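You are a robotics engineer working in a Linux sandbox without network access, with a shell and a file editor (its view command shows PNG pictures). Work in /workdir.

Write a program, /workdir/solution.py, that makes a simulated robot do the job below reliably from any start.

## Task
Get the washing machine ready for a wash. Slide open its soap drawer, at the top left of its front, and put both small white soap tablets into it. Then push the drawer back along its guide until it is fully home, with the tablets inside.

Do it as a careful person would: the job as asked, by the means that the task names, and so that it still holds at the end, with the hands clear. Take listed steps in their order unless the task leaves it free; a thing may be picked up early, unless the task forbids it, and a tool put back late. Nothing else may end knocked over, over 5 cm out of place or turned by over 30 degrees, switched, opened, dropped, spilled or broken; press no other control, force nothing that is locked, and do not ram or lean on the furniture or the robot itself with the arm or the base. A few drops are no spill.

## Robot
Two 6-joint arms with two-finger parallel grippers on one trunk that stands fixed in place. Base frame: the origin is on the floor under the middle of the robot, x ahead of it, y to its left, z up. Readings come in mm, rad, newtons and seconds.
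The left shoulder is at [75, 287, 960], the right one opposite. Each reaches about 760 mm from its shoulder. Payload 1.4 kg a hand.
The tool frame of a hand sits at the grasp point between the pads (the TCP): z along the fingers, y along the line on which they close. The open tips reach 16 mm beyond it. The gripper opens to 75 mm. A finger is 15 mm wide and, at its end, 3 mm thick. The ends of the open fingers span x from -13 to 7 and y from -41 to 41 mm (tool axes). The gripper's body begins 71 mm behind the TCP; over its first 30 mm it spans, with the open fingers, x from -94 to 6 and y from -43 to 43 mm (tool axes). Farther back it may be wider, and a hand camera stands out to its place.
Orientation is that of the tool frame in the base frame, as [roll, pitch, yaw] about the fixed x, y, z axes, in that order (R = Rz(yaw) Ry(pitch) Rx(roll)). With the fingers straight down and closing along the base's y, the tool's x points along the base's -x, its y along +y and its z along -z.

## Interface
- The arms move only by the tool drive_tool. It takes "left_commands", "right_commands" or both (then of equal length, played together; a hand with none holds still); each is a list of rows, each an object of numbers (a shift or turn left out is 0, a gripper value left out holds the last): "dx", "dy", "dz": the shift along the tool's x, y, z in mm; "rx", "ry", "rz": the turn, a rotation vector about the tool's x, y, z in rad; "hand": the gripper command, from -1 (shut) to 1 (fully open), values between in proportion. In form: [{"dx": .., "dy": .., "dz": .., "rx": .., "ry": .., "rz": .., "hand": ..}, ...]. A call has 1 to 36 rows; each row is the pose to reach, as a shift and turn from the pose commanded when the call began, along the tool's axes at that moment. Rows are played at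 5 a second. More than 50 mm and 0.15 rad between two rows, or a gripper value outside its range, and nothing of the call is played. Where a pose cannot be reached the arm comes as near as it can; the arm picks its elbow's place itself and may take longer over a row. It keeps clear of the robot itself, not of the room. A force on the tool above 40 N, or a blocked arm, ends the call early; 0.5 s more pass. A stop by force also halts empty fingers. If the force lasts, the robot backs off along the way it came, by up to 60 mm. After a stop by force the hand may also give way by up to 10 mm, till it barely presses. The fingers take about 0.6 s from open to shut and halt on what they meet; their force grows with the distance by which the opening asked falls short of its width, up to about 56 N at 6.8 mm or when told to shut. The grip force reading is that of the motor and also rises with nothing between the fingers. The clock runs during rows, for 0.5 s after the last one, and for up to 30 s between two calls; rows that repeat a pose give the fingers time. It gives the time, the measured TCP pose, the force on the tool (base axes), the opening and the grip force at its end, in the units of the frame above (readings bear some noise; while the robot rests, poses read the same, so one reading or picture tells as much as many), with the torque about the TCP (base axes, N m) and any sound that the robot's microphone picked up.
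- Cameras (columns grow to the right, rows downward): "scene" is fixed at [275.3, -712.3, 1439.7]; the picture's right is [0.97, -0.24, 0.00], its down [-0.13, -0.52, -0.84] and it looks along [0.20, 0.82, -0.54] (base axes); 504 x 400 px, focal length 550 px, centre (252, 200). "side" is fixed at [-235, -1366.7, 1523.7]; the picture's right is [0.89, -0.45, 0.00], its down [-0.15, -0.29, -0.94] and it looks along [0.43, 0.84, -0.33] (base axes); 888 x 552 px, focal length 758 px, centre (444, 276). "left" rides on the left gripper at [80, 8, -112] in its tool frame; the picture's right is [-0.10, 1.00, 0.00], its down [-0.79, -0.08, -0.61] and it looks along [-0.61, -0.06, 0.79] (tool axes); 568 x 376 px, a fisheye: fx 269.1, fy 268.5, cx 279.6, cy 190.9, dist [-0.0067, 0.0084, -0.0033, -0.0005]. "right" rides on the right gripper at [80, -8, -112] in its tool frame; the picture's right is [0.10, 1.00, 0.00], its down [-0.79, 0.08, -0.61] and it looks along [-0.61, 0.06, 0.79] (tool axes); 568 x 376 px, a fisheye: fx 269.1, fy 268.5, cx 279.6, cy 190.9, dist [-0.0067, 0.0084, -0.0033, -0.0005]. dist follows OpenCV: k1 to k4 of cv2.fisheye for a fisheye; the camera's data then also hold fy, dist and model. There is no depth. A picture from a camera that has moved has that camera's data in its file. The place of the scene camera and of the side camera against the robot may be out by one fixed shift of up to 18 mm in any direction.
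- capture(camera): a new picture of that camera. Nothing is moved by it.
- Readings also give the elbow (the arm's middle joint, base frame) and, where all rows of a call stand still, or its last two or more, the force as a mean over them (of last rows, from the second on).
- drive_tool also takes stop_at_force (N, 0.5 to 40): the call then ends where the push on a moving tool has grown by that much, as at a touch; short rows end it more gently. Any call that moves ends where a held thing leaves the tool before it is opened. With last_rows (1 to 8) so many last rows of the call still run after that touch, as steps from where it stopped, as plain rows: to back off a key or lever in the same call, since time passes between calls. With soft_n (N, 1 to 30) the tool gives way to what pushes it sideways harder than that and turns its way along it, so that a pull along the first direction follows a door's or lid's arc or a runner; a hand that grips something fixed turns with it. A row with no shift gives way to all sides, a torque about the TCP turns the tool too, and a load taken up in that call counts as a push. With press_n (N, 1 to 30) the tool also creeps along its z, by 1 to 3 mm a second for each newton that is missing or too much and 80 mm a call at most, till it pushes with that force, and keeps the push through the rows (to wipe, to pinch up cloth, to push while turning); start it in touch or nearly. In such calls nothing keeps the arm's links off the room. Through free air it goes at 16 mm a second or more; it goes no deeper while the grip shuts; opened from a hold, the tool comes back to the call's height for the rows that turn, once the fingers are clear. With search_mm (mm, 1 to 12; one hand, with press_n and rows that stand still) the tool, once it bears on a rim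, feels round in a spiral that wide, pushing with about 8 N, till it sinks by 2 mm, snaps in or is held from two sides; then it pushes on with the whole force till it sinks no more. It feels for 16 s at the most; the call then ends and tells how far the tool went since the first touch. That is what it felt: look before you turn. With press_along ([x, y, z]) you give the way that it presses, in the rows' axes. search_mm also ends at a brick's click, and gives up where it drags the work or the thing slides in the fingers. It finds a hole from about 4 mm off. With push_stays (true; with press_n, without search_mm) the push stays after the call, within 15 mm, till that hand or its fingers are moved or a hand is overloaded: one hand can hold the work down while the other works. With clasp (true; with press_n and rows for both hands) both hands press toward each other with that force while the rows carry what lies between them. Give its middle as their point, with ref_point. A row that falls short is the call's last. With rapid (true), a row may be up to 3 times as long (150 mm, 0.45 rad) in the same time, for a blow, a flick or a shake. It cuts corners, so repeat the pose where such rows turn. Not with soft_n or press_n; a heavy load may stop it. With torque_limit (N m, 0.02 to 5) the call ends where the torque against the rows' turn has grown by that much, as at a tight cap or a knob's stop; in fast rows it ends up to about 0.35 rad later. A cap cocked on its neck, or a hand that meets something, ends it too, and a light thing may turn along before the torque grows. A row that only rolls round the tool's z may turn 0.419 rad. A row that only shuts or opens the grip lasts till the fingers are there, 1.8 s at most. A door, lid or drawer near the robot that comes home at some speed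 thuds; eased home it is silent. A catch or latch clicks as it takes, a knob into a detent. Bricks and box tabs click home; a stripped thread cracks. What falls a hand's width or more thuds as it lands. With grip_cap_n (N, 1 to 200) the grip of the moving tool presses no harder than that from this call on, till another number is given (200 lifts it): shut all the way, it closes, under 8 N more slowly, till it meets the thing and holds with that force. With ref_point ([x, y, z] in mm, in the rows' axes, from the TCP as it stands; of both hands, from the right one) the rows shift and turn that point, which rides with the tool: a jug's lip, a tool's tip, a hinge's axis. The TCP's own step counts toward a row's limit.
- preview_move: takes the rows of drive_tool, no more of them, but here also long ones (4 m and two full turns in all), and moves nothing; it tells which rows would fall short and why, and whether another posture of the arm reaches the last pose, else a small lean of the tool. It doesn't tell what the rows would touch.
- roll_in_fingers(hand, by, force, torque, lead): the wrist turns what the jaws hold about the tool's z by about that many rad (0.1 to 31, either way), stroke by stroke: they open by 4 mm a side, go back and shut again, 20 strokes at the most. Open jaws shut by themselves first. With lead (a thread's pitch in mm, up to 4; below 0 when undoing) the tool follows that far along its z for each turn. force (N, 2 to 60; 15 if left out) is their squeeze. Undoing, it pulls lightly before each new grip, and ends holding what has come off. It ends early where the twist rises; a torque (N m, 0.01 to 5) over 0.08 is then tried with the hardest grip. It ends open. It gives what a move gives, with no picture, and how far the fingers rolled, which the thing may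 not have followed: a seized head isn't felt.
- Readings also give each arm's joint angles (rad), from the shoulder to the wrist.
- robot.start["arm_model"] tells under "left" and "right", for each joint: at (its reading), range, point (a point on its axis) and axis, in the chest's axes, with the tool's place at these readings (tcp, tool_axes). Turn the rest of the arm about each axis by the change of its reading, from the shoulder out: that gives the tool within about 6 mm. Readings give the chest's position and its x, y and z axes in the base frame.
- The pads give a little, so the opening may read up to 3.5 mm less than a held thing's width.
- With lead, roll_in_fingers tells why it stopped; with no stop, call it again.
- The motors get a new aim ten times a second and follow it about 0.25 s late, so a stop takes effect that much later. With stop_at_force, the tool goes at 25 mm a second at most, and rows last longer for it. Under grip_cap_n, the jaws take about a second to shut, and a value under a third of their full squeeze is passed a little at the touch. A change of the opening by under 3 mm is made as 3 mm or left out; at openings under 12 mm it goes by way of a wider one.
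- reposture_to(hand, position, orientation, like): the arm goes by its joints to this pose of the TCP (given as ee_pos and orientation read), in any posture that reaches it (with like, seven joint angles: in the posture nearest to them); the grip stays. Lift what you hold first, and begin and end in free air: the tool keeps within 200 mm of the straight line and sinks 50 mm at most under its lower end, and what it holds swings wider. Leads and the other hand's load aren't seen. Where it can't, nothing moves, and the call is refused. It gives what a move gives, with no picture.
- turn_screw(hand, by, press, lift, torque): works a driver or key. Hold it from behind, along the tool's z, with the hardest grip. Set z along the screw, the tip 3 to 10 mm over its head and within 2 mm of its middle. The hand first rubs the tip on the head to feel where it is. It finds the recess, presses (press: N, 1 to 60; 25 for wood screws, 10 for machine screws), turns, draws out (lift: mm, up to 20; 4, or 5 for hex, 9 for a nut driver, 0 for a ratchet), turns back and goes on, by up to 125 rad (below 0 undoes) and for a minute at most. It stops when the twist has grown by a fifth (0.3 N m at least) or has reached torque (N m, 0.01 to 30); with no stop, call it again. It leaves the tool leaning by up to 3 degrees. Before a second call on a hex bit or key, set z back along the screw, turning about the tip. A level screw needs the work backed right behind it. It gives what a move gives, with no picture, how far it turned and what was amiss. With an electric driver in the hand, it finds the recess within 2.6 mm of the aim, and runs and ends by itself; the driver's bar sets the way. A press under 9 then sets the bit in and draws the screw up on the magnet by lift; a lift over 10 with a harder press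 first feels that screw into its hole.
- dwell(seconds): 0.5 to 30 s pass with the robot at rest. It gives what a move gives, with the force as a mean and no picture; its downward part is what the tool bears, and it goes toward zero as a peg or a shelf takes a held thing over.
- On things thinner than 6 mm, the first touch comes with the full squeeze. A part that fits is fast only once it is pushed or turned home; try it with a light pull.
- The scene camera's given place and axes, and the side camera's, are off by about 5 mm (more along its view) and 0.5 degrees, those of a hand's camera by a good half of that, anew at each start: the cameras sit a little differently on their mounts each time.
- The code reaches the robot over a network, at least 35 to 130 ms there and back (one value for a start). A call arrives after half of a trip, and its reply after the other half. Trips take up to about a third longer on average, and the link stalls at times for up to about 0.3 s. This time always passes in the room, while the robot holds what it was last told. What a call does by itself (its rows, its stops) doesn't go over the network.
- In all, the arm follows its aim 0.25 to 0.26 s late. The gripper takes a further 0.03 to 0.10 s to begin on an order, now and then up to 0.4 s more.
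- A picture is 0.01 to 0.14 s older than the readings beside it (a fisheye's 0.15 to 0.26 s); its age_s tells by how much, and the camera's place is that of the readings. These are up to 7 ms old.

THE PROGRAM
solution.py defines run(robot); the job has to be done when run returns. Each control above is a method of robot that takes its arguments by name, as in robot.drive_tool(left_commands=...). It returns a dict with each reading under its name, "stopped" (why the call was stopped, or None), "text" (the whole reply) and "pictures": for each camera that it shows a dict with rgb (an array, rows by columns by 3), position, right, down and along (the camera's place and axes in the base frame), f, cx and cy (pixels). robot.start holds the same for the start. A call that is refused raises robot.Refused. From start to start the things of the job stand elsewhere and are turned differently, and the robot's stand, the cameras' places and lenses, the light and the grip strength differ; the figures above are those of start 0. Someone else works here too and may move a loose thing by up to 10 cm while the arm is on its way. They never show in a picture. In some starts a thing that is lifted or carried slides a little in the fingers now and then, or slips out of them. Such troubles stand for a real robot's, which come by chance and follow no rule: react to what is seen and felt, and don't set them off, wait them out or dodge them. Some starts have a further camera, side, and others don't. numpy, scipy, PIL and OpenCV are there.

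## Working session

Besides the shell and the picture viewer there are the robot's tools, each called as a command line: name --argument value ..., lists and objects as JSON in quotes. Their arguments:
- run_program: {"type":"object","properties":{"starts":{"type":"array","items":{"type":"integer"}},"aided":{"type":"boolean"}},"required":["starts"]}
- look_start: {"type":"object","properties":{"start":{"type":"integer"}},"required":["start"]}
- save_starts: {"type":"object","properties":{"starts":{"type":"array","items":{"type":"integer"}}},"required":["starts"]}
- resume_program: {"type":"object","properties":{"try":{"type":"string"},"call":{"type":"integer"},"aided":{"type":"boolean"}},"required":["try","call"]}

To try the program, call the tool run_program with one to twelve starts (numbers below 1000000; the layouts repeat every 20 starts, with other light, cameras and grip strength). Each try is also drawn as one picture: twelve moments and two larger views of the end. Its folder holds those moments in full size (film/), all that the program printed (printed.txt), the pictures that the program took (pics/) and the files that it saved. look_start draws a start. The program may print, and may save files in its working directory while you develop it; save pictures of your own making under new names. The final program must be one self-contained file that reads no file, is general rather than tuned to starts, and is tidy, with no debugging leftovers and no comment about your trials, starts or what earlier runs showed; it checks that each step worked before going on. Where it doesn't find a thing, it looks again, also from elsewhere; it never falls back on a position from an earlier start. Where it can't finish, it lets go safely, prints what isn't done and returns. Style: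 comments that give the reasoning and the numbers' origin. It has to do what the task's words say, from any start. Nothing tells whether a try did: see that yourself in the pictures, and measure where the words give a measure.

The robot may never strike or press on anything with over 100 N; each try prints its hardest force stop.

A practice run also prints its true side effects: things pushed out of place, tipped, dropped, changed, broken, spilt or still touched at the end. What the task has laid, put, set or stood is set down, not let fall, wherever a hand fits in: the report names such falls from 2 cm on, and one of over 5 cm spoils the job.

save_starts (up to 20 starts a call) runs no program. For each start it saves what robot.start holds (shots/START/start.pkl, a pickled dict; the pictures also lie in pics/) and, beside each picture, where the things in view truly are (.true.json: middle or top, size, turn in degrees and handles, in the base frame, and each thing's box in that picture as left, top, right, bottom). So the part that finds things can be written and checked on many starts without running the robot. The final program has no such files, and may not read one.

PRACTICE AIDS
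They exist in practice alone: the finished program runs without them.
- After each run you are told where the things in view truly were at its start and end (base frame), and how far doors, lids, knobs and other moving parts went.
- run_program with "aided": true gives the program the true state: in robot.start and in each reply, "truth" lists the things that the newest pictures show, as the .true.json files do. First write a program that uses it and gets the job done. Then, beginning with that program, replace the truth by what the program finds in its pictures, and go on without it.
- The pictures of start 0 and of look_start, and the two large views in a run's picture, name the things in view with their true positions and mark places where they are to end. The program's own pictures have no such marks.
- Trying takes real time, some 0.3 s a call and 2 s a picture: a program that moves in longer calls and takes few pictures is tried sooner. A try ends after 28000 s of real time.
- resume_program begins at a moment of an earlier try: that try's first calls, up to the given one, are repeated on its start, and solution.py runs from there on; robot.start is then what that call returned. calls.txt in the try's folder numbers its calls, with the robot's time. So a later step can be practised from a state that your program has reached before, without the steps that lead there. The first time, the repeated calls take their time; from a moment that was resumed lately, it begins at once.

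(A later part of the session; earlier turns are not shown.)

run_program --starts '[300,301,302,303,304,305,306,307,308,309,310,311]'

```text
start 300: the program ran to its end; ended at 183 s after 104 calls; force stops 0; side effects: none; picture: runs/021_start300/film.png
truly, at the start (base frame, mm): washing machine soap drawer middle [667.0, -121.0, 770.0], slid to 0.0 (shut 0.0, open 200.0); dishwasher tablet middle [638.0, -90.0, 857.0], turned -112.0 degrees; dishwasher tablet middle [559.0, -177.0, 857.0], turned -159.0 degrees; washing machine program dial middle [474.0, -184.0, 776.0], turned to -0.0 degrees (shut 0.0, open 315.0); washing machine power button middle [370.0, -299.0, 760.0], slid to -0.0 (shut 0.0, open 2.0); washing machine start button middle [296.0, -374.0, 760.0], slid to -0.0 (shut 0.0, open 2.0); bread board middle [275.0, 460.0, 1165.0], turned -45.0 degrees; face cloth middle [652.0, -368.0, 853.0], its own corners [[430.0, -365.0, 853.0], [642.0, -581.0, 853.0], [863.0, -372.0, 853.0], [651.0, -156.0, 853.0]], 100% lying open
truly, at the end (base frame, mm): washing machine soap drawer middle [667.0, -121.0, 770.0], slid to 0.0 (shut 0.0, open 200.0); dishwasher tablet middle [699.0, -94.0, 748.0], turned -136.0 degrees; dishwasher tablet middle [698.0, -85.0, 762.0], turned -137.0 degrees; washing machine program dial middle [474.0, -184.0, 776.0], turned to -0.0 degrees (shut 0.0, open 315.0); face cloth middle [652.0, -368.0, 853.0], its own corners [[430.0, -365.0, 853.0], [642.0, -581.0, 853.0], [863.0, -372.0, 853.0], [651.0, -156.0, 853.0]], 100% lying open; washing machine power button middle [370.0, -299.0, 760.0], slid to -0.0 (shut 0.0, open 2.0)
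truly, parts that move: washing machine soap drawer slides from 0 (shut) to 200 (open) mm: 0 at the start, 0 to 200 on the way, 0 at the end; washing machine program dial turns from 0 (shut) to 315 (open) degrees: -0 at the start, -0 to -0 on the way, -0 at the end; washing machine power button slides from 0 (shut) to 2 (open) mm: -0 at the start, -0 to -0 on the way, -0 at the end; washing machine start button slides from 0 (shut) to 2 (open) mm: -0 at the start, -0 to -0 on the way, -0 at the end; washing machine door turns from 0 (shut) to 130 (open) degrees: 0 at the start, 0 to 0 on the way, 0 at the end
Done: both tablets are in the drawer, and it is home.
calls 104 looks 16 real 558s low matches []

start 301: the program ran to its end; ended at 171 s after 97 calls; force stops 0; side effects: none; picture: runs/021_start301/film.png
truly, at the start (base frame, mm): washing machine soap drawer middle [702.0, -157.0, 770.0], slid to 0.0 (shut 0.0, open 200.0); dishwasher tablet middle [687.0, -110.0, 857.0], turned 112.0 degrees; dishwasher tablet middle [613.0, -192.0, 857.0], turned -126.0 degrees; washing machine start button middle [331.0, -409.0, 760.0], slid to -0.0 (shut 0.0, open 2.0); washing machine power button middle [406.0, -335.0, 760.0], slid to -0.0 (shut 0.0, open 2.0); bread board middle [311.0, 424.0, 1165.0], turned -45.0 degrees; washing machine program dial middle [510.0, -220.0, 776.0], turned to -0.0 degrees (shut 0.0, open 315.0)
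truly, at the end (base frame, mm): washing machine soap drawer middle [702.0, -157.0, 770.0], slid to 0.0 (shut 0.0, open 200.0); dishwasher tablet middle [737.0, -135.0, 748.0], turned 126.0 degrees; dishwasher tablet middle [738.0, -127.0, 762.0], turned -140.0 degrees; washing machine program dial middle [510.0, -220.0, 776.0], turned to -0.0 degrees (shut 0.0, open 315.0); face cloth middle [687.0, -403.0, 853.0], its own corners [[465.0, -401.0, 853.0], [678.0, -616.0, 853.0], [898.0, -407.0, 853.0], [686.0, -192.0, 853.0]], 100% lying open; washing machine power button middle [406.0, -335.0, 760.0], slid to -0.0 (shut 0.0, open 2.0)
truly, parts that move: washing machine soap drawer slides from 0 (shut) to 200 (open) mm: 0 at the start, 0 to 196 on the way, 0 at the end; washing machine start button slides from 0 (shut) to 2 (open) mm: -0 at the start, -0 to -0 on the way, -0 at the end; washing machine power button slides from 0 (shut) to 2 (open) mm: -0 at the start, -0 to -0 on the way, -0 at the end; washing machine program dial turns from 0 (shut) to 315 (open) degrees: -0 at the start, -0 to -0 on the way, -0 at the end; washing machine door turns from 0 (shut) to 130 (open) degrees: 0 at the start, 0 to 0 on the way, 0 at the end
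Done: both tablets are in the drawer, and it is home.
calls 97 looks 16 real 513s low matches []

start 302: the program ran to its end; ended at 197 s after 115 calls; force stops 1, the hardest at 43 N; side effects: none; picture: runs/021_start302/film.png
truly, at the start (base frame, mm): washing machine soap drawer middle [773.0, -156.0, 770.0], slid to 0.0 (shut 0.0, open 200.0); dishwasher tablet middle [735.0, -135.0, 857.0], turned 10.0 degrees; dishwasher tablet middle [663.0, -207.0, 857.0], turned 119.0 degrees; washing machine power button middle [477.0, -335.0, 760.0], slid to -0.0 (shut 0.0, open 2.0); washing machine start button middle [402.0, -409.0, 760.0], slid to -0.0 (shut 0.0, open 2.0); washing machine program dial middle [580.0, -219.0, 776.0], turned to -0.0 degrees (shut 0.0, open 315.0); bread board middle [381.0, 424.0, 1165.0], turned -45.0 degrees
truly, at the end (base frame, mm): washing machine soap drawer middle [773.0, -156.0, 770.0], slid to 0.0 (shut 0.0, open 200.0); dishwasher tablet middle [800.0, -124.0, 748.0], turned 38.0 degrees; dishwasher tablet middle [805.0, -128.0, 762.0], turned 131.0 degrees; washing machine program dial middle [580.0, -219.0, 776.0], turned to -0.0 degrees (shut 0.0, open 315.0); washing machine power button middle [477.0, -335.0, 760.0], slid to -0.0 (shut 0.0, open 2.0); face cloth middle [758.0, -403.0, 853.0], its own corners [[536.0, -401.0, 853.0], [749.0, -616.0, 853.0], [969.0, -407.0, 853.0], [757.0, -192.0, 853.0]], 100% lying open; washing machine door middle [581.0, -230.0, 442.0], turned to 0.0 degrees (shut 0.0, open 130.0)
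truly, parts that move: washing machine soap drawer slides from 0 (shut) to 200 (open) mm: 0 at the start, 0 to 197.7 on the way, 0 at the end; washing machine power button slides from 0 (shut) to 2 (open) mm: -0 at the start, -0 to -0 on the way, -0 at the end; washing machine start button slides from 0 (shut) to 2 (open) mm: -0 at the start, -0 to -0 on the way, -0 at the end; washing machine program dial turns from 0 (shut) to 315 (open) degrees: -0 at the start, -0 to -0 on the way, -0 at the end; washing machine door turns from 0 (shut) to 130 (open) degrees: 0 at the start, 0 to 0 on the way, 0 at the end
Done: both tablets are in the drawer, and it is home.
calls 115 looks 19 real 589s low matches []

start 303: the program ran to its end; ended at 183 s after 108 calls; force stops 0; side effects: none; picture: runs/021_start303/film.png
truly, at the start (base frame, mm): washing machine soap drawer middle [737.0, -121.0, 770.0], slid to 0.0 (shut 0.0, open 200.0); dishwasher tablet middle [721.0, -99.0, 857.0], turned -45.0 degrees; dishwasher tablet middle [682.0, -125.0, 857.0], turned 74.0 degrees; washing machine start button middle [367.0, -374.0, 760.0], slid to -0.0 (shut 0.0, open 2.0); washing machine power button middle [441.0, -300.0, 760.0], slid to -0.0 (shut 0.0, open 2.0); bread board middle [346.0, 459.0, 1165.0], turned -45.0 degrees
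truly, at the end (base frame, mm): washing machine soap drawer middle [737.0, -121.0, 770.0], slid to 0.0 (shut 0.0, open 200.0); dishwasher tablet middle [773.0, -88.0, 762.0], turned -49.0 degrees; dishwasher tablet middle [773.0, -98.0, 748.0], turned 127.0 degrees; washing machine program dial middle [545.0, -184.0, 776.0], turned to -0.0 degrees (shut 0.0, open 315.0); washing machine power button middle [441.0, -300.0, 760.0], slid to -0.0 (shut 0.0, open 2.0); face cloth middle [723.0, -368.0, 853.0], its own corners [[501.0, -365.0, 853.0], [713.0, -581.0, 853.0], [933.0, -372.0, 853.0], [721.0, -157.0, 853.0]], 100% lying open
truly, parts that move: washing machine soap drawer slides from 0 (shut) to 200 (open) mm: 0 at the start, 0 to 198.7 on the way, 0 at the end; washing machine start button slides from 0 (shut) to 2 (open) mm: -0 at the start, -0 to -0 on the way, -0 at the end; washing machine power button slides from 0 (shut) to 2 (open) mm: -0 at the start, -0 to -0 on the way, -0 at the end; washing machine program dial turns from 0 (shut) to 315 (open) degrees: -0 at the start, -0 to -0 on the way, -0 at the end; washing machine door turns from 0 (shut) to 130 (open) degrees: 0 at the start, 0 to 0 on the way, 0 at the end
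Done: both tablets are in the drawer, and it is home.
calls 108 looks 19 real 553s low matches []

start 304: the program ran to its end; ended at 176 s after 101 calls; force stops 0; side effects: none; picture: runs/021_start304/film.png
truly, at the start (base frame, mm): washing machine soap drawer middle [737.0, -121.0, 770.0], slid to 0.0 (shut 0.0, open 200.0); dishwasher tablet middle [735.0, -92.0, 857.0], turned -65.0 degrees; dishwasher tablet middle [685.0, -134.0, 857.0], turned 75.0 degrees; washing machine power button middle [441.0, -299.0, 760.0], slid to -0.0 (shut 0.0, open 2.0); washing machine start button middle [367.0, -374.0, 760.0], slid to -0.0 (shut 0.0, open 2.0); washing machine program dial middle [545.0, -184.0, 776.0], turned to -0.0 degrees (shut 0.0, open 315.0); bread board middle [346.0, 460.0, 1165.0], turned -45.0 degrees
truly, at the end (base frame, mm): washing machine soap drawer middle [737.0, -121.0, 770.0], slid to 0.0 (shut 0.0, open 200.0); dishwasher tablet middle [761.0, -91.0, 762.0], turned -46.0 degrees; dishwasher tablet middle [769.0, -87.0, 748.0], turned 137.0 degrees; washing machine program dial middle [545.0, -184.0, 776.0], turned to -0.0 degrees (shut 0.0, open 315.0); washing machine power button middle [441.0, -299.0, 760.0], slid to -0.0 (shut 0.0, open 2.0); face cloth middle [723.0, -368.0, 853.0], its own corners [[501.0, -365.0, 853.0], [713.0, -581.0, 853.0], [934.0, -372.0, 853.0], [721.0, -156.0, 853.0]], 100% lying open
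truly, parts that move: washing machine soap drawer slides from 0 (shut) to 200 (open) mm: 0 at the start, 0 to 197 on the way, 0 at the end; washing machine power button slides from 0 (shut) to 2 (open) mm: -0 at the start, -0 to -0 on the way, -0 at the end; washing machine start button slides from 0 (shut) to 2 (open) mm: -0 at the start, -0 to -0 on the way, -0 at the end; washing machine program dial turns from 0 (shut) to 315 (open) degrees: -0 at the start, -0 to -0 on the way, -0 at the end; washing machine door turns from 0 (shut) to 130 (open) degrees: 0 at the start, 0 to 0 on the way, 0 at the end
Done: both tablets are in the drawer, and it is home.
calls 101 looks 16 real 523s low matches []

start 305: the program ran to its end; ended at 186 s after 103 calls; force stops 0; side effects: none; picture: runs/021_start305/film.png
truly, at the start (base frame, mm): washing machine soap drawer middle [667.0, -192.0, 770.0], slid to 0.0 (shut 0.0, open 200.0); dishwasher tablet middle [612.0, -167.0, 857.0], turned 73.0 degrees; dishwasher tablet middle [556.0, -249.0, 857.0], turned -110.0 degrees; bread board middle [275.0, 389.0, 1165.0], turned -45.0 degrees; washing machine start button middle [296.0, -444.0, 760.0], slid to -0.0 (shut 0.0, open 2.0); washing machine power button middle [370.0, -370.0, 760.0], slid to -0.0 (shut 0.0, open 2.0); washing machine program dial middle [474.0, -255.0, 776.0], turned to -0.0 degrees (shut 0.0, open 315.0)
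truly, at the end (base frame, mm): washing machine soap drawer middle [667.0, -192.0, 770.0], slid to 0.0 (shut 0.0, open 200.0); dishwasher tablet middle [698.0, -154.0, 748.0], turned 43.0 degrees; dishwasher tablet middle [724.0, -188.0, 748.0], turned -135.0 degrees; washing machine program dial middle [474.0, -255.0, 776.0], turned to -0.0 degrees (shut 0.0, open 315.0); washing machine power button middle [370.0, -370.0, 760.0], slid to -0.0 (shut 0.0, open 2.0); washing machine start button middle [296.0, -444.0, 760.0], slid to -0.0 (shut 0.0, open 2.0); face cloth middle [652.0, -438.0, 853.0], its own corners [[430.0, -436.0, 853.0], [643.0, -652.0, 853.0], [863.0, -442.0, 853.0], [651.0, -227.0, 853.0]], 100% lying open
truly, parts that move: washing machine soap drawer slides from 0 (shut) to 200 (open) mm: 0 at the start, 0 to 196.7 on the way, 0 at the end; washing machine start button slides from 0 (shut) to 2 (open) mm: -0 at the start, -0 to -0 on the way, -0 at the end; washing machine power button slides from 0 (shut) to 2 (open) mm: -0 at the start, -0 to -0 on the way, -0 at the end; washing machine program dial turns from 0 (shut) to 315 (open) degrees: -0 at the start, -0 to -0 on the way, -0 at the end; washing machine door turns from 0 (shut) to 130 (open) degrees: 0 at the start, 0 to 0 on the way, 0 at the end
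Done: both tablets are in the drawer, and it is home.
calls 103 looks 15 real 541s low matches []

start 306: the program ran to its end; ended at 179 s after 101 calls; force stops 0; side effects: none; picture: runs/021_start306/film.png
truly, at the start (base frame, mm): washing machine soap drawer middle [737.0, -121.0, 770.0], slid to 0.0 (shut 0.0, open 200.0); dishwasher tablet middle [732.0, -119.0, 857.0], turned 175.0 degrees; dishwasher tablet middle [674.0, -157.0, 857.0], turned 92.0 degrees; washing machine power button middle [441.0, -299.0, 760.0], slid to -0.0 (shut 0.0, open 2.0); washing machine start button middle [367.0, -374.0, 760.0], slid to -0.0 (shut 0.0, open 2.0); washing machine program dial middle [545.0, -184.0, 776.0], turned to -0.0 degrees (shut 0.0, open 315.0); bread board middle [346.0, 460.0, 1165.0], turned -45.0 degrees
truly, at the end (base frame, mm): washing machine soap drawer middle [737.0, -121.0, 770.0], slid to 0.0 (shut 0.0, open 200.0); dishwasher tablet middle [768.0, -91.0, 748.0], turned -143.0 degrees; dishwasher tablet middle [768.0, -93.0, 762.0], turned 132.0 degrees; washing machine program dial middle [545.0, -184.0, 776.0], turned to -0.0 degrees (shut 0.0, open 315.0); washing machine power button middle [441.0, -299.0, 760.0], slid to -0.0 (shut 0.0, open 2.0); face cloth middle [723.0, -368.0, 853.0], its own corners [[501.0, -365.0, 853.0], [713.0, -581.0, 853.0], [934.0, -372.0, 853.0], [721.0, -156.0, 853.0]], 100% lying open
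truly, parts that move: washing machine soap drawer slides from 0 (shut) to 200 (open) mm: 0 at the start, 0 to 195.9 on the way, 0 at the end; washing machine power button slides from 0 (shut) to 2 (open) mm: -0 at the start, -0 to -0 on the way, -0 at the end; washing machine start button slides from 0 (shut) to 2 (open) mm: -0 at the start, -0 to -0 on the way, -0 at the end; washing machine program dial turns from 0 (shut) to 315 (open) degrees: -0 at the start, -0 to -0 on the way, -0 at the end; washing machine door turns from 0 (shut) to 130 (open) degrees: 0 at the start, 0 to 0 on the way, 0 at the end
Done: both tablets are in the drawer, and it is home.
calls 101 looks 16 real 542s low matches []

start 307: the program ran to its end; ended at 173 s after 101 calls; force stops 0; side effects: none; picture: runs/021_start307/film.png
truly, at the start (base frame, mm): washing machine soap drawer middle [737.0, -192.0, 770.0], slid to 0.0 (shut 0.0, open 200.0); dishwasher tablet middle [740.0, -172.0, 857.0], turned -124.0 degrees; dishwasher tablet middle [661.0, -251.0, 857.0], turned -140.0 degrees; bread board middle [346.0, 389.0, 1165.0], turned -45.0 degrees; washing machine power button middle [441.0, -370.0, 760.0], slid to -0.0 (shut 0.0, open 2.0); washing machine program dial middle [545.0, -255.0, 776.0], turned to -0.0 degrees (shut 0.0, open 315.0); washing machine start button middle [367.0, -444.0, 760.0], slid to -0.0 (shut 0.0, open 2.0)
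truly, at the end (base frame, mm): washing machine soap drawer middle [737.0, -192.0, 770.0], slid to 0.0 (shut 0.0, open 200.0); dishwasher tablet middle [768.0, -160.0, 762.0], turned -43.0 degrees; dishwasher tablet middle [761.0, -157.0, 748.0], turned -135.0 degrees; washing machine program dial middle [545.0, -255.0, 776.0], turned to -0.0 degrees (shut 0.0, open 315.0); washing machine power button middle [441.0, -370.0, 760.0], slid to -0.0 (shut 0.0, open 2.0); face cloth middle [723.0, -438.0, 853.0], its own corners [[501.0, -436.0, 853.0], [713.0, -652.0, 853.0], [934.0, -442.0, 853.0], [721.0, -227.0, 853.0]], 100% lying open; washing machine door middle [545.0, -265.0, 442.0], turned to 0.0 degrees (shut 0.0, open 130.0)
truly, parts that move: washing machine soap drawer slides from 0 (shut) to 200 (open) mm: 0 at the start, 0 to 199.1 on the way, 0 at the end; washing machine power button slides from 0 (shut) to 2 (open) mm: -0 at the start, -0 to -0 on the way, -0 at the end; washing machine program dial turns from 0 (shut) to 315 (open) degrees: -0 at the start, -0 to -0 on the way, -0 at the end; washing machine start button slides from 0 (shut) to 2 (open) mm: -0 at the start, -0 to -0 on the way, -0 at the end; washing machine door turns from 0 (shut) to 130 (open) degrees: 0 at the start, 0 to 0 on the way, 0 at the end
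Done: both tablets are in the drawer, and it is home.
calls 101 looks 16 real 525s low matches []

start 308: the program ran to its end; ended at 170 s after 99 calls; force stops 0; side effects: none; picture: runs/021_start308/film.png
truly, at the start (base frame, mm): washing machine soap drawer middle [737.0, -121.0, 770.0], slid to 0.0 (shut 0.0, open 200.0); dishwasher tablet middle [718.0, -106.0, 857.0], turned -22.0 degrees; dishwasher tablet middle [609.0, -213.0, 857.0], turned -85.0 degrees; washing machine power button middle [441.0, -299.0, 760.0], slid to -0.0 (shut 0.0, open 2.0); washing machine program dial middle [545.0, -184.0, 776.0], turned to -0.0 degrees (shut 0.0, open 315.0); washing machine start button middle [367.0, -374.0, 760.0], slid to -0.0 (shut 0.0, open 2.0); bread board middle [346.0, 460.0, 1165.0], turned -45.0 degrees
truly, at the end (base frame, mm): washing machine soap drawer middle [737.0, -121.0, 770.0], slid to 0.0 (shut 0.0, open 200.0); dishwasher tablet middle [765.0, -101.0, 748.0], turned 36.0 degrees; dishwasher tablet middle [798.0, -74.0, 753.0], turned -45.0 degrees; washing machine program dial middle [545.0, -184.0, 776.0], turned to -0.0 degrees (shut 0.0, open 315.0); face cloth middle [723.0, -368.0, 853.0], its own corners [[501.0, -365.0, 853.0], [713.0, -581.0, 853.0], [934.0, -372.0, 853.0], [721.0, -156.0, 853.0]], 100% lying open; washing machine power button middle [441.0, -299.0, 760.0], slid to -0.0 (shut 0.0, open 2.0)
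truly, parts that move: washing machine soap drawer slides from 0 (shut) to 200 (open) mm: 0 at the start, 0 to 196.7 on the way, 0 at the end; washing machine power button slides from 0 (shut) to 2 (open) mm: -0 at the start, -0 to -0 on the way, -0 at the end; washing machine program dial turns from 0 (shut) to 315 (open) degrees: -0 at the start, -0 to -0 on the way, -0 at the end; washing machine start button slides from 0 (shut) to 2 (open) mm: -0 at the start, -0 to -0 on the way, -0 at the end; washing machine door turns from 0 (shut) to 130 (open) degrees: 0 at the start, 0 to 0 on the way, 0 at the end
Done: both tablets are in the drawer, and it is home.
calls 99 looks 16 real 508s low matches []

start 309: the program ran to its end; ended at 177 s after 103 calls; force stops 0; side effects: none; picture: runs/021_start309/film.png
truly, at the start (base frame, mm): washing machine soap drawer middle [702.0, -156.0, 770.0], slid to 0.0 (shut 0.0, open 200.0); dishwasher tablet middle [675.0, -133.0, 857.0], turned -102.0 degrees; dishwasher tablet middle [564.0, -229.0, 857.0], turned 24.0 degrees; washing machine program dial middle [510.0, -219.0, 776.0], turned to -0.0 degrees (shut 0.0, open 315.0); washing machine power button middle [406.0, -335.0, 760.0], slid to -0.0 (shut 0.0, open 2.0); bread board middle [311.0, 424.0, 1165.0], turned -45.0 degrees; washing machine start button middle [332.0, -409.0, 760.0], slid to -0.0 (shut 0.0, open 2.0)
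truly, at the end (base frame, mm): washing machine soap drawer middle [702.0, -156.0, 770.0], slid to 0.0 (shut 0.0, open 200.0); dishwasher tablet middle [731.0, -130.0, 748.0], turned -47.0 degrees; dishwasher tablet middle [735.0, -126.0, 762.0], turned 44.0 degrees; washing machine program dial middle [510.0, -219.0, 776.0], turned to -0.0 degrees (shut 0.0, open 315.0); face cloth middle [687.0, -403.0, 853.0], its own corners [[466.0, -401.0, 853.0], [678.0, -616.0, 853.0], [898.0, -407.0, 853.0], [686.0, -192.0, 853.0]], 100% lying open; washing machine power button middle [406.0, -335.0, 760.0], slid to -0.0 (shut 0.0, open 2.0)
truly, parts that move: washing machine soap drawer slides from 0 (shut) to 200 (open) mm: 0 at the start, 0 to 196.6 on the way, 0 at the end; washing machine program dial turns from 0 (shut) to 315 (open) degrees: -0 at the start, -0 to -0 on the way, -0 at the end; washing machine power button slides from 0 (shut) to 2 (open) mm: -0 at the start, -0 to -0 on the way, -0 at the end; washing machine start button slides from 0 (shut) to 2 (open) mm: -0 at the start, -0 to -0 on the way, -0 at the end; washing machine door turns from 0 (shut) to 130 (open) degrees: 0 at the start, 0 to 0 on the way, 0 at the end
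Done: both tablets are in the drawer, and it is home.
calls 103 looks 16 real 522s low matches []

start 310: the program ran to its end; ended at 176 s after 105 calls; force stops 0; side effects: none; picture: runs/021_start310/film.png
truly, at the start (base frame, mm): washing machine soap drawer middle [773.0, -157.0, 770.0], slid to 0.0 (shut 0.0, open 200.0); dishwasher tablet middle [723.0, -122.0, 857.0], turned 115.0 degrees; dishwasher tablet middle [677.0, -195.0, 857.0], turned 134.0 degrees; washing machine start button middle [402.0, -409.0, 760.0], slid to -0.0 (shut 0.0, open 2.0); bread board middle [382.0, 424.0, 1165.0], turned -45.0 degrees; washing machine power button middle [476.0, -335.0, 760.0], slid to -0.0 (shut 0.0, open 2.0)
truly, at the end (base frame, mm): washing machine soap drawer middle [773.0, -157.0, 770.0], slid to -0.0 (shut 0.0, open 200.0); dishwasher tablet middle [804.0, -129.0, 748.0], turned 131.0 degrees; dishwasher tablet middle [805.0, -123.0, 762.0], turned -139.0 degrees; washing machine program dial middle [580.0, -220.0, 776.0], turned to -0.0 degrees (shut 0.0, open 315.0); washing machine power button middle [476.0, -335.0, 760.0], slid to -0.0 (shut 0.0, open 2.0); face cloth middle [758.0, -403.0, 853.0], its own corners [[536.0, -401.0, 853.0], [748.0, -616.0, 853.0], [969.0, -407.0, 853.0], [757.0, -192.0, 853.0]], 100% lying open
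truly, parts that move: washing machine soap drawer slides from 0 (shut) to 200 (open) mm: 0 at the start, 0 to 200 on the way, -0 at the end; washing machine start button slides from 0 (shut) to 2 (open) mm: -0 at the start, -0 to -0 on the way, -0 at the end; washing machine power button slides from 0 (shut) to 2 (open) mm: -0 at the start, -0 to -0 on the way, -0 at the end; washing machine program dial turns from 0 (shut) to 315 (open) degrees: -0 at the start, -0 to -0 on the way, -0 at the end; washing machine door turns from 0 (shut) to 130 (open) degrees: 0 at the start, 0 to 0 on the way, 0 at the end
Done: both tablets are in the drawer, and it is home.
calls 105 looks 16 real 510s low matches []

start 311: the program ran to its end; ended at 166 s after 92 calls; force stops 0; side effects: none; picture: runs/021_start311/film.png
truly, at the start (base frame, mm): washing machine soap drawer middle [737.0, -121.0, 770.0], slid to 0.0 (shut 0.0, open 200.0); dishwasher tablet middle [742.0, -102.0, 857.0], turned -125.0 degrees; dishwasher tablet middle [682.0, -146.0, 857.0], turned 107.0 degrees; washing machine power button middle [441.0, -299.0, 760.0], slid to -0.0 (shut 0.0, open 2.0); washing machine start button middle [367.0, -374.0, 760.0], slid to -0.0 (shut 0.0, open 2.0); washing machine program dial middle [545.0, -184.0, 776.0], turned to -0.0 degrees (shut 0.0, open 315.0); bread board middle [346.0, 460.0, 1165.0], turned -45.0 degrees
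truly, at the end (base frame, mm): washing machine soap drawer middle [596.0, 20.0, 770.0], slid to 200.0 (shut 0.0, open 200.0); dishwasher tablet middle [820.0, -136.0, 857.0], turned -116.0 degrees; washing machine soap drawer inside top [643.0, 35.0, 741.0], turned -135.0 degrees; dishwasher tablet middle [640.0, 43.0, 748.0], turned 131.0 degrees; washing machine program dial middle [545.0, -184.0, 776.0], turned to -0.0 degrees (shut 0.0, open 315.0); washing machine power button middle [441.0, -299.0, 760.0], slid to -0.0 (shut 0.0, open 2.0); face cloth middle [718.0, -344.0, 853.0], its own corners [[498.0, -367.0, 853.0], [734.0, -557.0, 853.0], [928.0, -323.0, 853.0], [692.0, -134.0, 853.0]], 100% lying open; washing machine door middle [545.0, -195.0, 442.0], turned to 0.0 degrees (shut 0.0, open 130.0)
truly, parts that move: washing machine soap drawer slides from 0 (shut) to 200 (open) mm: 0 at the start, 0 to 200 on the way, 200 at the end; washing machine power button slides from 0 (shut) to 2 (open) mm: -0 at the start, -0 to -0 on the way, -0 at the end; washing machine start button slides from 0 (shut) to 2 (open) mm: -0 at the start, -0 to -0 on the way, -0 at the end; washing machine program dial turns from 0 (shut) to 315 (open) degrees: -0 at the start, -0 to -0 on the way, -0 at the end; washing machine door turns from 0 (shut) to 130 (open) degrees: 0 at the start, 0 to 0 on the way, 0 at the end; washer's stopcock turns from 0 (shut) to 90 (open) degrees: 90 at the start, 90 to 90 on the way, 90 at the end
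Stopped, because only 1 of the tablets got into the drawer. Not done: put both tablets in, push the drawer home.
calls 92 looks 22 real 623s low matches ['16:0.00', '18:0.00']
```

```bash
cd /workdir/dev; python3 audit.py 21 | cut -c1-260; sed 's/  */ /g' ../runs/021_start311/trace.txt | grep -vE "slide<" | sed 's/state.*true s/s/; s/lag.* F/F/; s/true \[\]//' | cut -c1-170 | awk 'NR>8' | grep -vE "^ plan_grasp.*cost 0" | head -120
```

```text
start300 handle(29.0) pick(c0.6 dz-0 gap23.6) rel(z21) pick(c0.0 dz-0 gap23.6) rel(z21) click Fr16 Fshut21
start301 handle(28.4) pick(c1.4 dz1 gap35.6) rel(z22) pick(c0.0 dz-1 gap23.8) rel(z30) none none click Fr15 Fshut21
start302 handle(27.6) pick(c1.2 dz5 gap23.5) rel(z42) pick(c1.3 dz0 gap0.0) pick(c1.3 dz0 gap12.0) pick(c1.6 dz3 gap35.5) rel(z43) none click STOP@109:slide<shut_drawer: stopped in row 2 (left ha Fr12 Fshut19
start303 handle(28.6) none pick(c1.4 dz1 gap35.5) rel(z42) pick(c5.9 dz1 gap35.5) rel(z39) click Fr17 Fshut21
start304 handle(28.1) pick(c1.5 dz1 gap35.5) rel(z35) pick(c3.1 dz5 gap35.5) rel(z41) click Fr11 Fshut27
start305 handle(29.2) pick(c0.2 dz0 gap23.7) rel(z11) pick(c0.3 dz-2 gap23.7) rel(z8) click Fr16 Fshut20
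start306 handle(28.6) pick(c2.2 dz6 gap23.5) rel(z40) pick(c1.3 dz4 gap35.7) rel(z39) click Fr17 Fshut20
start307 handle(27.6) pick(c0.4 dz-2 gap23.7) rel(z25) pick(c5.5 dz-0 gap35.6) rel(z33) click Fr13 Fshut24
start308 handle(28.3) pick(c2.7 dz1 gap23.7) rel(z39) pick(c1.0 dz-2 gap35.6) rel(z43) click Fr17 Fshut22
start309 handle(28.8) pick(c1.3 dz3 gap35.5) rel(z30) pick(c0.0 dz-2 gap23.5) rel(z28) click Fr17 Fshut25
start310 handle(27.7) pick(c2.4 dz-0 gap35.5) rel(z46) pick(c1.4 dz-1 gap23.5) rel(z42) none click Fr16 Fshut24
start311 handle(27.3) pick(c1.6 dz2 gap35.7) rel(z39) none HOOK none HOOK none none Fr15 Fshut0
8 LOOK 3 l take_handle<open_drawer match 0.48 jump [ 0.4 -2.5 -0.5] [ 0.1 0. -0.2] s []
9 15s l steer<glide tip [ 13.9 -2.8 761.1] F [-3.7 3.3 4. ] gap 50.1 0.1 slk 54 49 
10 16s l steer<glide tip [ 14.7 6. 756.2] F [-4.5 3. 2.9] gap 50.1 0.1 slk 44 49 
11 18s l steer<take_handle tip [ 14.6 16.4 755.3] F [-5.4 4.1 3.9] gap 50.1 0.0 slk 35 49 
12 20s l grip<take_handle tip [ 14.9 16.8 755.2] F [-6.6 4.5 3. ] gap 27.3 50.9 slk 35 49 
17 30s r look_from<survey tip [110.3 -33. 963.9] F [-5.6 -2.8 -2. ] gap 75.0 0.0 slk 18 54 
18 LOOK 4 r look_from<survey match 0.88 jump [-12.4 -7.2 -13.7] [ 1.5 1. -8.5] s []
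 tablets [([-13.1, 94.5, 850. , 15. , 64.1]), ([ 60.7, 82.3, 850. , 60. , 47.6])] 
 plan_grasp [-15.5 100. 858.5 113.3 64.8 4.3] cost 4.8 gap 60
 plan_grasp [ 57. 84.5 855.4 149.6 39. -0.1] cost 1.2 gap 60
 plan_grasp [ 57. 84.5 855.4 149.6 39. -0.1] cost 1.2 gap 60
19 36s r approach<pick tip [118.2 49.1 932.7] F [6. 1.6 1.6] gap 60.0 0.0 slk 41 86 
20 LOOK 5 r approach<pick match 0.80 jump [3.4 2.9 0.3] [0.1 0.6 0.7] s []
 tablets [([ 59.9, 85.1, 850. , 60. , 41.5])] 
 plan_grasp [ 56.2 87.3 855.4 149.8 39.2 0. ] cost 1.2 gap 60
21 38s r approach<pick tip [ 74.2 78.2 902.7] F [-8.9 -2.3 -1.7] gap 60.0 0.1 slk 13 83 
22 LOOK 6 r approach<pick match 0.81 jump [2. 4.2 0.1] [-0.2 0.2 -0.1] s []
 tablets [([ 59.1, 86. , 850. , 67.5, 33.3])] 
 plan_grasp [ 55.2 88. 855.7 152.7 39.4 -1.5] cost 1.6 gap 60
23 41s r steer<glide tip [ 68.2 81.7 888.3] F [-8. -1. -0.9] gap 60.0 0.1 slk 8 81 
24 42s r steer<glide tip [ 58. 86.4 877.1] F [6.4 1.7 1.3] gap 60.0 0.1 slk 2 76 
25 43s r steer<glide tip [ 57.2 87.6 861.8] F [6.2 0.4 0.3] gap 60.0 0.0 slk 3 81 
26 44s r steer<touch_down tip [ 55.4 88.2 862.1] F [ 1.8 -0.3 1. ] gap 60.0 0.1 slk 3 83 
27 45s r steer<touch_down tip [ 54.3 88.1 859.4] F [ 2.2 -0.5 1.5] gap 60.0 0.0 slk 4 84 
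28 46s r steer<touch_down tip [ 54.4 88.4 858. ] F [-3.8 -0.8 1.4] gap 60.0 0.1 slk 5 85 
29 47s r steer<touch_down tip [ 54.2 88.3 857.9] F [7.3 1.7 4.3] gap 60.0 0.1 slk 5 87 
30 51s r grip<pick tip [ 51.7 87.9 857.5] F [-8.2 -2.2 1.7] gap 35.7 14.6 slk 5 87 
31 53s r withdraw<pick tip [ 68. 79.5 876.5] F [ 4.7 1.6 -0.6] gap 35.7 15.0 slk 7 81 
 plan_release [-45.4 -86.9 781.2 174.1 43.5 -5.2] 
32 56s r deliver<load_tablets tip [-33.8 50.9 894.6] F [-1.5 -1.1 0.5] gap 35.7 15.3 slk 2 114 
33 59s r deliver<load_tablets tip [-43.1 -87.3 859.2] F [-11. -5.6 -0.6] gap 35.7 15.4 slk 3 97 
34 LOOK 7 r deliver<load_tablets match 0.52 jump [ 3.9 0.5 -5.6] [-1.9 0.7 -0.3] s []
 plan_release [-46.6 -80.5 781.7 174.4 44.2 -5. ] 
35 61s r steer<glide tip [-47.6 -79.9 835.7] F [7.3 3.3 0.8] gap 35.7 14.9 slk 2 101 
36 63s r steer<glide tip [-47.7 -80.9 827.3] F [-12.6 -7. 0. ] gap 35.7 14.5 slk 2 102 
37 64s r steer<glide tip [-46.4 -80.1 810.2] F [-4.4 -3.5 2. ] gap 35.7 14.8 slk 2 103 
38 66s r steer<glide tip [-45.4 -79.8 789.3] F [-7.5 -4.3 0.5] gap 35.7 15.1 slk 3 107 
39 67s r steer<glide tip [-48.2 -80.5 785. ] F [-12. -7.3 1.7] gap 35.7 14.9 slk 3 110 
40 69s r grip<deliver tip [-47.6 -80.1 779.7] F [ 2.2 1.4 -0.4] gap 47.7 0.0 slk 3 110 
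41 70s r steer<glide tip [-43.3 -81.4 779.9] F [-4.9 -3. -0.1] gap 47.7 0.0 slk 4 109 
42 72s r steer<glide tip [-45.8 -81.2 805. ] F [-5.8 -2.7 -2.9] gap 47.7 0.0 slk 3 105 
43 74s r steer<glide tip [-47.8 -80.3 820.8] F [12.8 7.2 -2.7] gap 47.7 0.1 slk 3 103 
44 75s r steer<glide tip [-48.4 -79.3 837.3] F [ 7.4 3.8 -0.1] gap 47.7 0.1 slk 3 103 
45 76s r deliver<load_tablets tip [-37.6 -80.3 881.2] F [-2.3 -1.3 -2.6] gap 47.7 0.1 slk 4 94 
46 81s r look_from<look_inside tip [-44.2 -45.9 911.3] F [-4. -3.9 1.1] gap 74.7 0.1 slk 78 2 
47 LOOK 8 r look_from<look_inside match 0.67 jump [ 8.4 -2.4 -19.5] [ 1.3 -4.2 -1.2] s []
 tablets [([-41.2, -71.7, 741. , 82.5, 49. ])] 
48 86s r look_from<survey tip [108.4 -30.8 964.1] F [-10.9 -4.8 -3.9] gap 74.7 0.1 slk 8 40 
49 LOOK 9 r look_from<survey match 0.86 jump [-13.4 -10.8 6. ] [0.5 1.7 0.8] s []
 tablets [([-11.4, 93.4, 850. , 7.5, 63.1])] 
 plan_grasp [-13.9 98.8 860. 114.1 65.9 9.4] cost 7.6 gap 60
 plan_grasp [-13.9 98.8 860. 114.1 65.9 9.4] cost 7.6 gap 60
50 92s r approach<pick tip [ 17.5 35.2 948.5] F [-8.5 -5.7 -1.5] gap 59.7 0.0 slk 32 76 
51 LOOK 10 r approach<pick match 0.97 jump [-0.2 -2.5 -3.6] [-0.3 -0. -0.8] s []
 tablets [([-13.5, 92.9, 850. , 7.5, 51.7])] 
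 plan_grasp [-16.1 98. 860.1 115.3 66. 9.6] cost 8.0 gap 60
52 94s r approach<pick tip [ -6.3 76.9 910.6] F [-7.3 -3.6 0. ] gap 59.7 0.0 slk 13 83 
53 LOOK 11 r approach<pick match 0.96 jump [ 1.2 -2.5 -1.8] [-0.1 -0. 0.1] s []
 tablets [] 
 again None
54 97s r look_from<survey tip [110.2 -30.2 951. ] F [ 2. 2.5 -1.4] gap 74.7 0.2 slk 21 54 
55 LOOK 12 r look_from<survey match 0.85 jump [-4.8 2.4 1.6] [0.9 0.3 0.7] s []
 tablets [([-30.4, 182.2, 850. , 22.5, 58.5]), ([280.9, 118. , 850. , 172.5, 20.9])] 
 plan_grasp [-32.1 180.5 868.7 132. 70. 55.8] cost 50.1 gap 60
 plan_hook [-24.8 209.3 881.8 151.1 79. -72. ] cost 8.1 gap 34
56 104s r approach<draw_near tip [ 39.3 173. 966.6] F [-6.5 -1.5 1.1] gap 34.2 0.1 slk 62 94 
57 LOOK 13 r approach<draw_near match 0.96 jump [-4.4 0.3 -1.5] [-1.6 1. 1.2] s []
 tablets [([-27.4, 187.6, 850. , 22.5, 51.1])] 
 plan_hook [-21.8 216.9 881.6 149. 76.5 -68. ] cost 5.8 gap 34
58 106s r approach<draw_near tip [ -3.9 204.2 931.9] F [-12.5 -2.2 1.2] gap 34.2 0.0 slk 21 99 
59 LOOK 14 r approach<draw_near match 0.99 jump [0.1 0.8 2.2] [0. 0. 0.] s []
 tablets [([-23.9, 188. , 850. , 22.5, 39.6])] 
 plan_hook [-19.3 218.5 881.5 149.3 75.6 -66.5] cost 5.0 gap 34
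60 109s r steer<glide tip [ -8.4 210.9 914.2] F [-10.1 -2.3 0.8] gap 34.2 0.1 slk 12 102 
61 110s r steer<glide tip [-15.1 217.1 903.4] F [-10.3 -1.4 0.9] gap 34.2 0.1 slk 3 102 
62 111s r steer<glide tip [-18.9 218. 892.7] F [1.1 0.7 0.6] gap 34.2 0.1 slk 0 102 
63 112s r steer<touch_down tip [-19.6 217.5 886.4] F [-7.9 -0.9 1.5] gap 34.2 0.0 slk 0 102 
64 113s r steer<touch_down tip [-18.1 221.1 882.8] F [-0.7 0.9 1.4] gap 34.2 0.0 slk 1 102 
65 114s r steer<touch_down tip [-18.5 219.1 877.5] F [2.3 0.4 1.2] gap 34.2 0.1 slk 1 102 
66 115s r steer<touch_down tip [-19.7 219.8 879.1] F [-1.5 -1.3 2.2] gap 34.2 0.1 slk 1 102 
67 116s r steer<draw_near tip [-20.9 218.5 878.3] F [7.6 0.6 0.5] gap 34.2 0.1 slk 2 102 
68 118s r steer<draw_near tip [-23.4 213. 878.4] F [12.6 1.6 -2.1] gap 34.2 0.0 slk 2 102 
69 119s r steer<glide tip [-22.7 201. 872.7] F [ 9.6 2. -0.8] gap 34.2 0.0 slk 6 103 
70 120s r steer<glide tip [-21.1 196.5 873.6] F [ 8.7 0.7 -1.7] gap 34.2 0.1 slk 11 103 
71 121s r steer<glide tip [-19.9 189.3 875. ] F [10. 1.9 -2. ] gap 34.2 0.0 slk 17 104 
72 122s r steer<glide tip [-18.4 182.6 875.9] F [ 9.3 1. -2.2] gap 34.2 0.1 slk 22 104 
73 123s r steer<glide tip [-17.9 175. 875.7] F [ 8.7 1.1 -2.8] gap 34.2 0.0 slk 26 104 
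74 124s r steer<glide tip [-16.6 169.1 878.4] F [ 7.9 1.8 -2. ] gap 34.2 0.1 slk 31 103 
75 126s r steer<glide tip [-15. 161.6 878.4] F [ 8.3 1.8 -2.5] gap 34.2 0.2 slk 36 103 
76 127s r withdraw<draw_near tip [ -5.4 156.9 900.9] F [ 7.6 2.1 -1.6] gap 34.2 0.2 slk 45 103 
77 131s r look_from<survey tip [109.9 -26.5 953.5] F [ 3.3 1.8 -0.9] gap 75.0 0.1 slk 30 60 
78 LOOK 15 r look_from<survey match 0.87 jump [ 2.3 -0.8 2.7] [ 1.7 -1. -1. ] s []
 tablets [([-43.4, 174.1, 850. , 15. , 54.2])] 
 plan_grasp [-45.7 170.1 868.9 134.3 70. 58.4] cost 69.1 gap 60
 plan_hook [-67.4 157.7 881.8 135.1 80. 66.8] cost 10.4 gap 34
79 138s r approach<draw_near tip [-16.6 106.2 969.7] F [-5. -1.2 0.9] gap 33.0 0.0 slk 65 70 
80 LOOK 16 r approach<draw_near match 0.00 jump [0. 0. 0.] [-0. -0. -0.] s []
 tablets [] 
 again None
81 142s r look_from<survey tip [110.6 -30. 962.8] F [-6. -2.7 -2. ] gap 75.0 0.0 slk 29 60 
82 LOOK 17 r look_from<survey match 0.88 jump [-0.2 -0.1 0.5] [0.1 0. 0.2] s []
 tablets [([-43.2, 173.9, 850. , 22.5, 61.8])] 
 plan_grasp [-44.4 170.2 868.6 134.7 70. 54.9] cost 66.5 gap 60
 plan_hook [-67. 157.4 881.8 135. 80. 66.4] cost 10.1 gap 34
83 149s r approach<draw_near tip [-16.7 105.4 971.8] F [-5.5 -2.4 1.2] gap 33.0 0.0 slk 65 71 
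84 LOOK 18 r approach<draw_near match 0.00 jump [0. 0. 0.] [ 0. -0. -0.] s []
 tablets [] 
 again None
85 153s r look_from<survey tip [110.7 -29.8 963.2] F [-6.4 -3.2 -2.5] gap 75.0 0.1 slk 30 61 
86 LOOK 19 r look_from<survey match 0.88 jump [ 0. -0.3 0.1] [-0.1 -0.1 -0.1] s []
 tablets [([-41.9, 182.3, 850. , 120. , 47.2])] 
87 157s r look_from<survey tip [ 62.5 -11.7 954. ] F [-8. -2.2 -1.5] gap 75.0 0.1 slk 26 82 
88 LOOK 20 r look_from<survey match 0.76 jump [-0.9 -0.4 -0.7] [-0.4 0.8 0. ] s []
 tablets [([-42.7, 174.4, 850. , 22.5, 46.8])] 
89 161s r look_from<survey tip [198.1 19.5 955.2] F [5.5 1.5 1.3] gap 75.0 0.0 slk 58 61 
90 LOOK 21 r look_from<survey match 0.83 jump [-1.5 -2.2 -0.5] [-0.2 -0.8 -0. ] s []
 tablets [] 
91 165s l grip<release_handle tip [ 15.3 -183.7 749.4] F [ 2.2 -0.5 1. ] gap 50.4 0.0 slk 207 6 
92 166s l release_handle<let_go tip [ 19.7 -217.2 740.3] F [ 2.8 -1.7 1.6] gap 50.4 0.0 slk 243 -5 
```

```bash
cd /workdir/dev; sed 's/  */ /g' ../runs/021_start302/trace.txt | grep -B14 -A6 STOP | sed 's/state.*true s/s/' | cut -c1-200
```

```text
96 LOOK 17 r look_from<look_inside match 0.83 jump [ 1.4 -8.8 -1. ] [ 0.2 -0.2 0.1] s []
 tablets [] true []
97 172s r clear_right_hand<_run_code tip [-29. -44.2 892.9] lag [0. 0. 0.] F [ 2.7 0.3 -0.8] gap 74.5 0.1 slk 7 1 
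98 176s l slide<shut_drawer tip [ 13.7 6.1 755.2] lag [2.6 1.7 8. ] F [-14.2 9.2 6.2] gap 27.2 56.2 slk 11 43 
99 178s l slide<shut_drawer tip [ 13.7 6.8 755.6] lag [2.4 1.9 8.4] F [-7.5 7. 2.7] gap 27.2 56.5 slk 10 43 
100 179s l slide<shut_drawer tip [ 13.7 8.2 755.4] lag [2.7 1.6 8.2] F [-7.1 5.1 1.6] gap 27.2 56.2 slk 9 43 
101 180s l slide<shut_drawer tip [ 13.6 8.7 755.4] lag [2.4 2. 8.2] F [-7.2 6. 3. ] gap 27.2 56.4 slk 8 43 
102 181s l slide<shut_drawer tip [ 13.5 10.5 755.4] lag [3.1 1.5 8.2] F [-7.2 5.7 1. ] gap 27.2 56.6 slk 8 43 
103 182s l slide<shut_drawer tip [ 13.5 10.5 755.4] lag [2.4 2.2 8.2] F [-7.3 4.3 2.8] gap 27.2 56.2 slk 7 43 
104 183s l slide<shut_drawer tip [ 13.4 11.9 755.6] lag [2.7 2. 8.4] F [-8.8 5.8 3.2] gap 27.2 56.0 slk 6 43 
105 184s l slide<shut_drawer tip [ 13.4 13.1 755.5] lag [2.8 1.9 8.3] F [-11.1 8. 3.9] gap 27.2 56.3 slk 5 43 
106 185s l slide<shut_drawer tip [ 13.5 14.7 755.4] lag [3.1 1.4 8.2] F [-10.7 7.1 3.1] gap 27.2 56.6 slk 4 43 ['heard: click']
107 186s l slide<shut_drawer tip [ 13.6 15. 755.3] lag [2.6 1.8 8.1] F [-10.4 7.2 4.1] gap 27.2 55.7 slk 3 43 
108 187s l slide<shut_drawer tip [ 13.4 15.5 755.1] lag [2.5 2.3 7.9] F [-14.5 10.7 5.5] gap 27.0 56.4 slk 2 43 
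109 188s l slide<shut_drawer tip [ 13.1 15.4 756.3] lag [0. 0. 0.] F [-6. 2.9 0.9] gap 26.7 53.6 slk 2 45 STOP stopped in row 2 (left hand): the force on the tool passed its limit at 43 N (the reading
110 189s l slide<shut_drawer tip [ 12.9 15.2 756.2] lag [ 0.1 0.3 -0.1] F [-7.7 4. 2.3] gap 26.7 53.4 slk 2 45 
111 192s l grip<release_handle tip [ 12.2 15.2 757. ] lag [0.6 0.8 0.7] F [-1.6 1.6 1.6] gap 49.7 0.1 slk 2 45 
112 194s l release_handle<shut_drawer tip [ 15.1 -25.7 748.1] lag [ -3.1 -0.6 -14.3] F [ 5.1 -4.8 -4.5] gap 49.7 0.0 slk 40 44 
113 195s l look_at_handle<shut_drawer tip [ 18.5 -54.7 757.4] lag [ -3.4 -1.1 -11.7] F [ 1.1 -0.2 -0.8] gap 49.7 0.0 slk 71 43 
114 LOOK 18 l look_at_handle<shut_drawer match 0.53 jump [1.9 0.3 0.1] [0.4 0. 0. ] s []
115 197s l shut_drawer<_run_code tip [ 17.3 -131.5 817.1] lag [-0.8 -1.5 -8.8] F [ 3.6 -1.8 -2.7] gap 49.7 0.0 slk 158 42 
```

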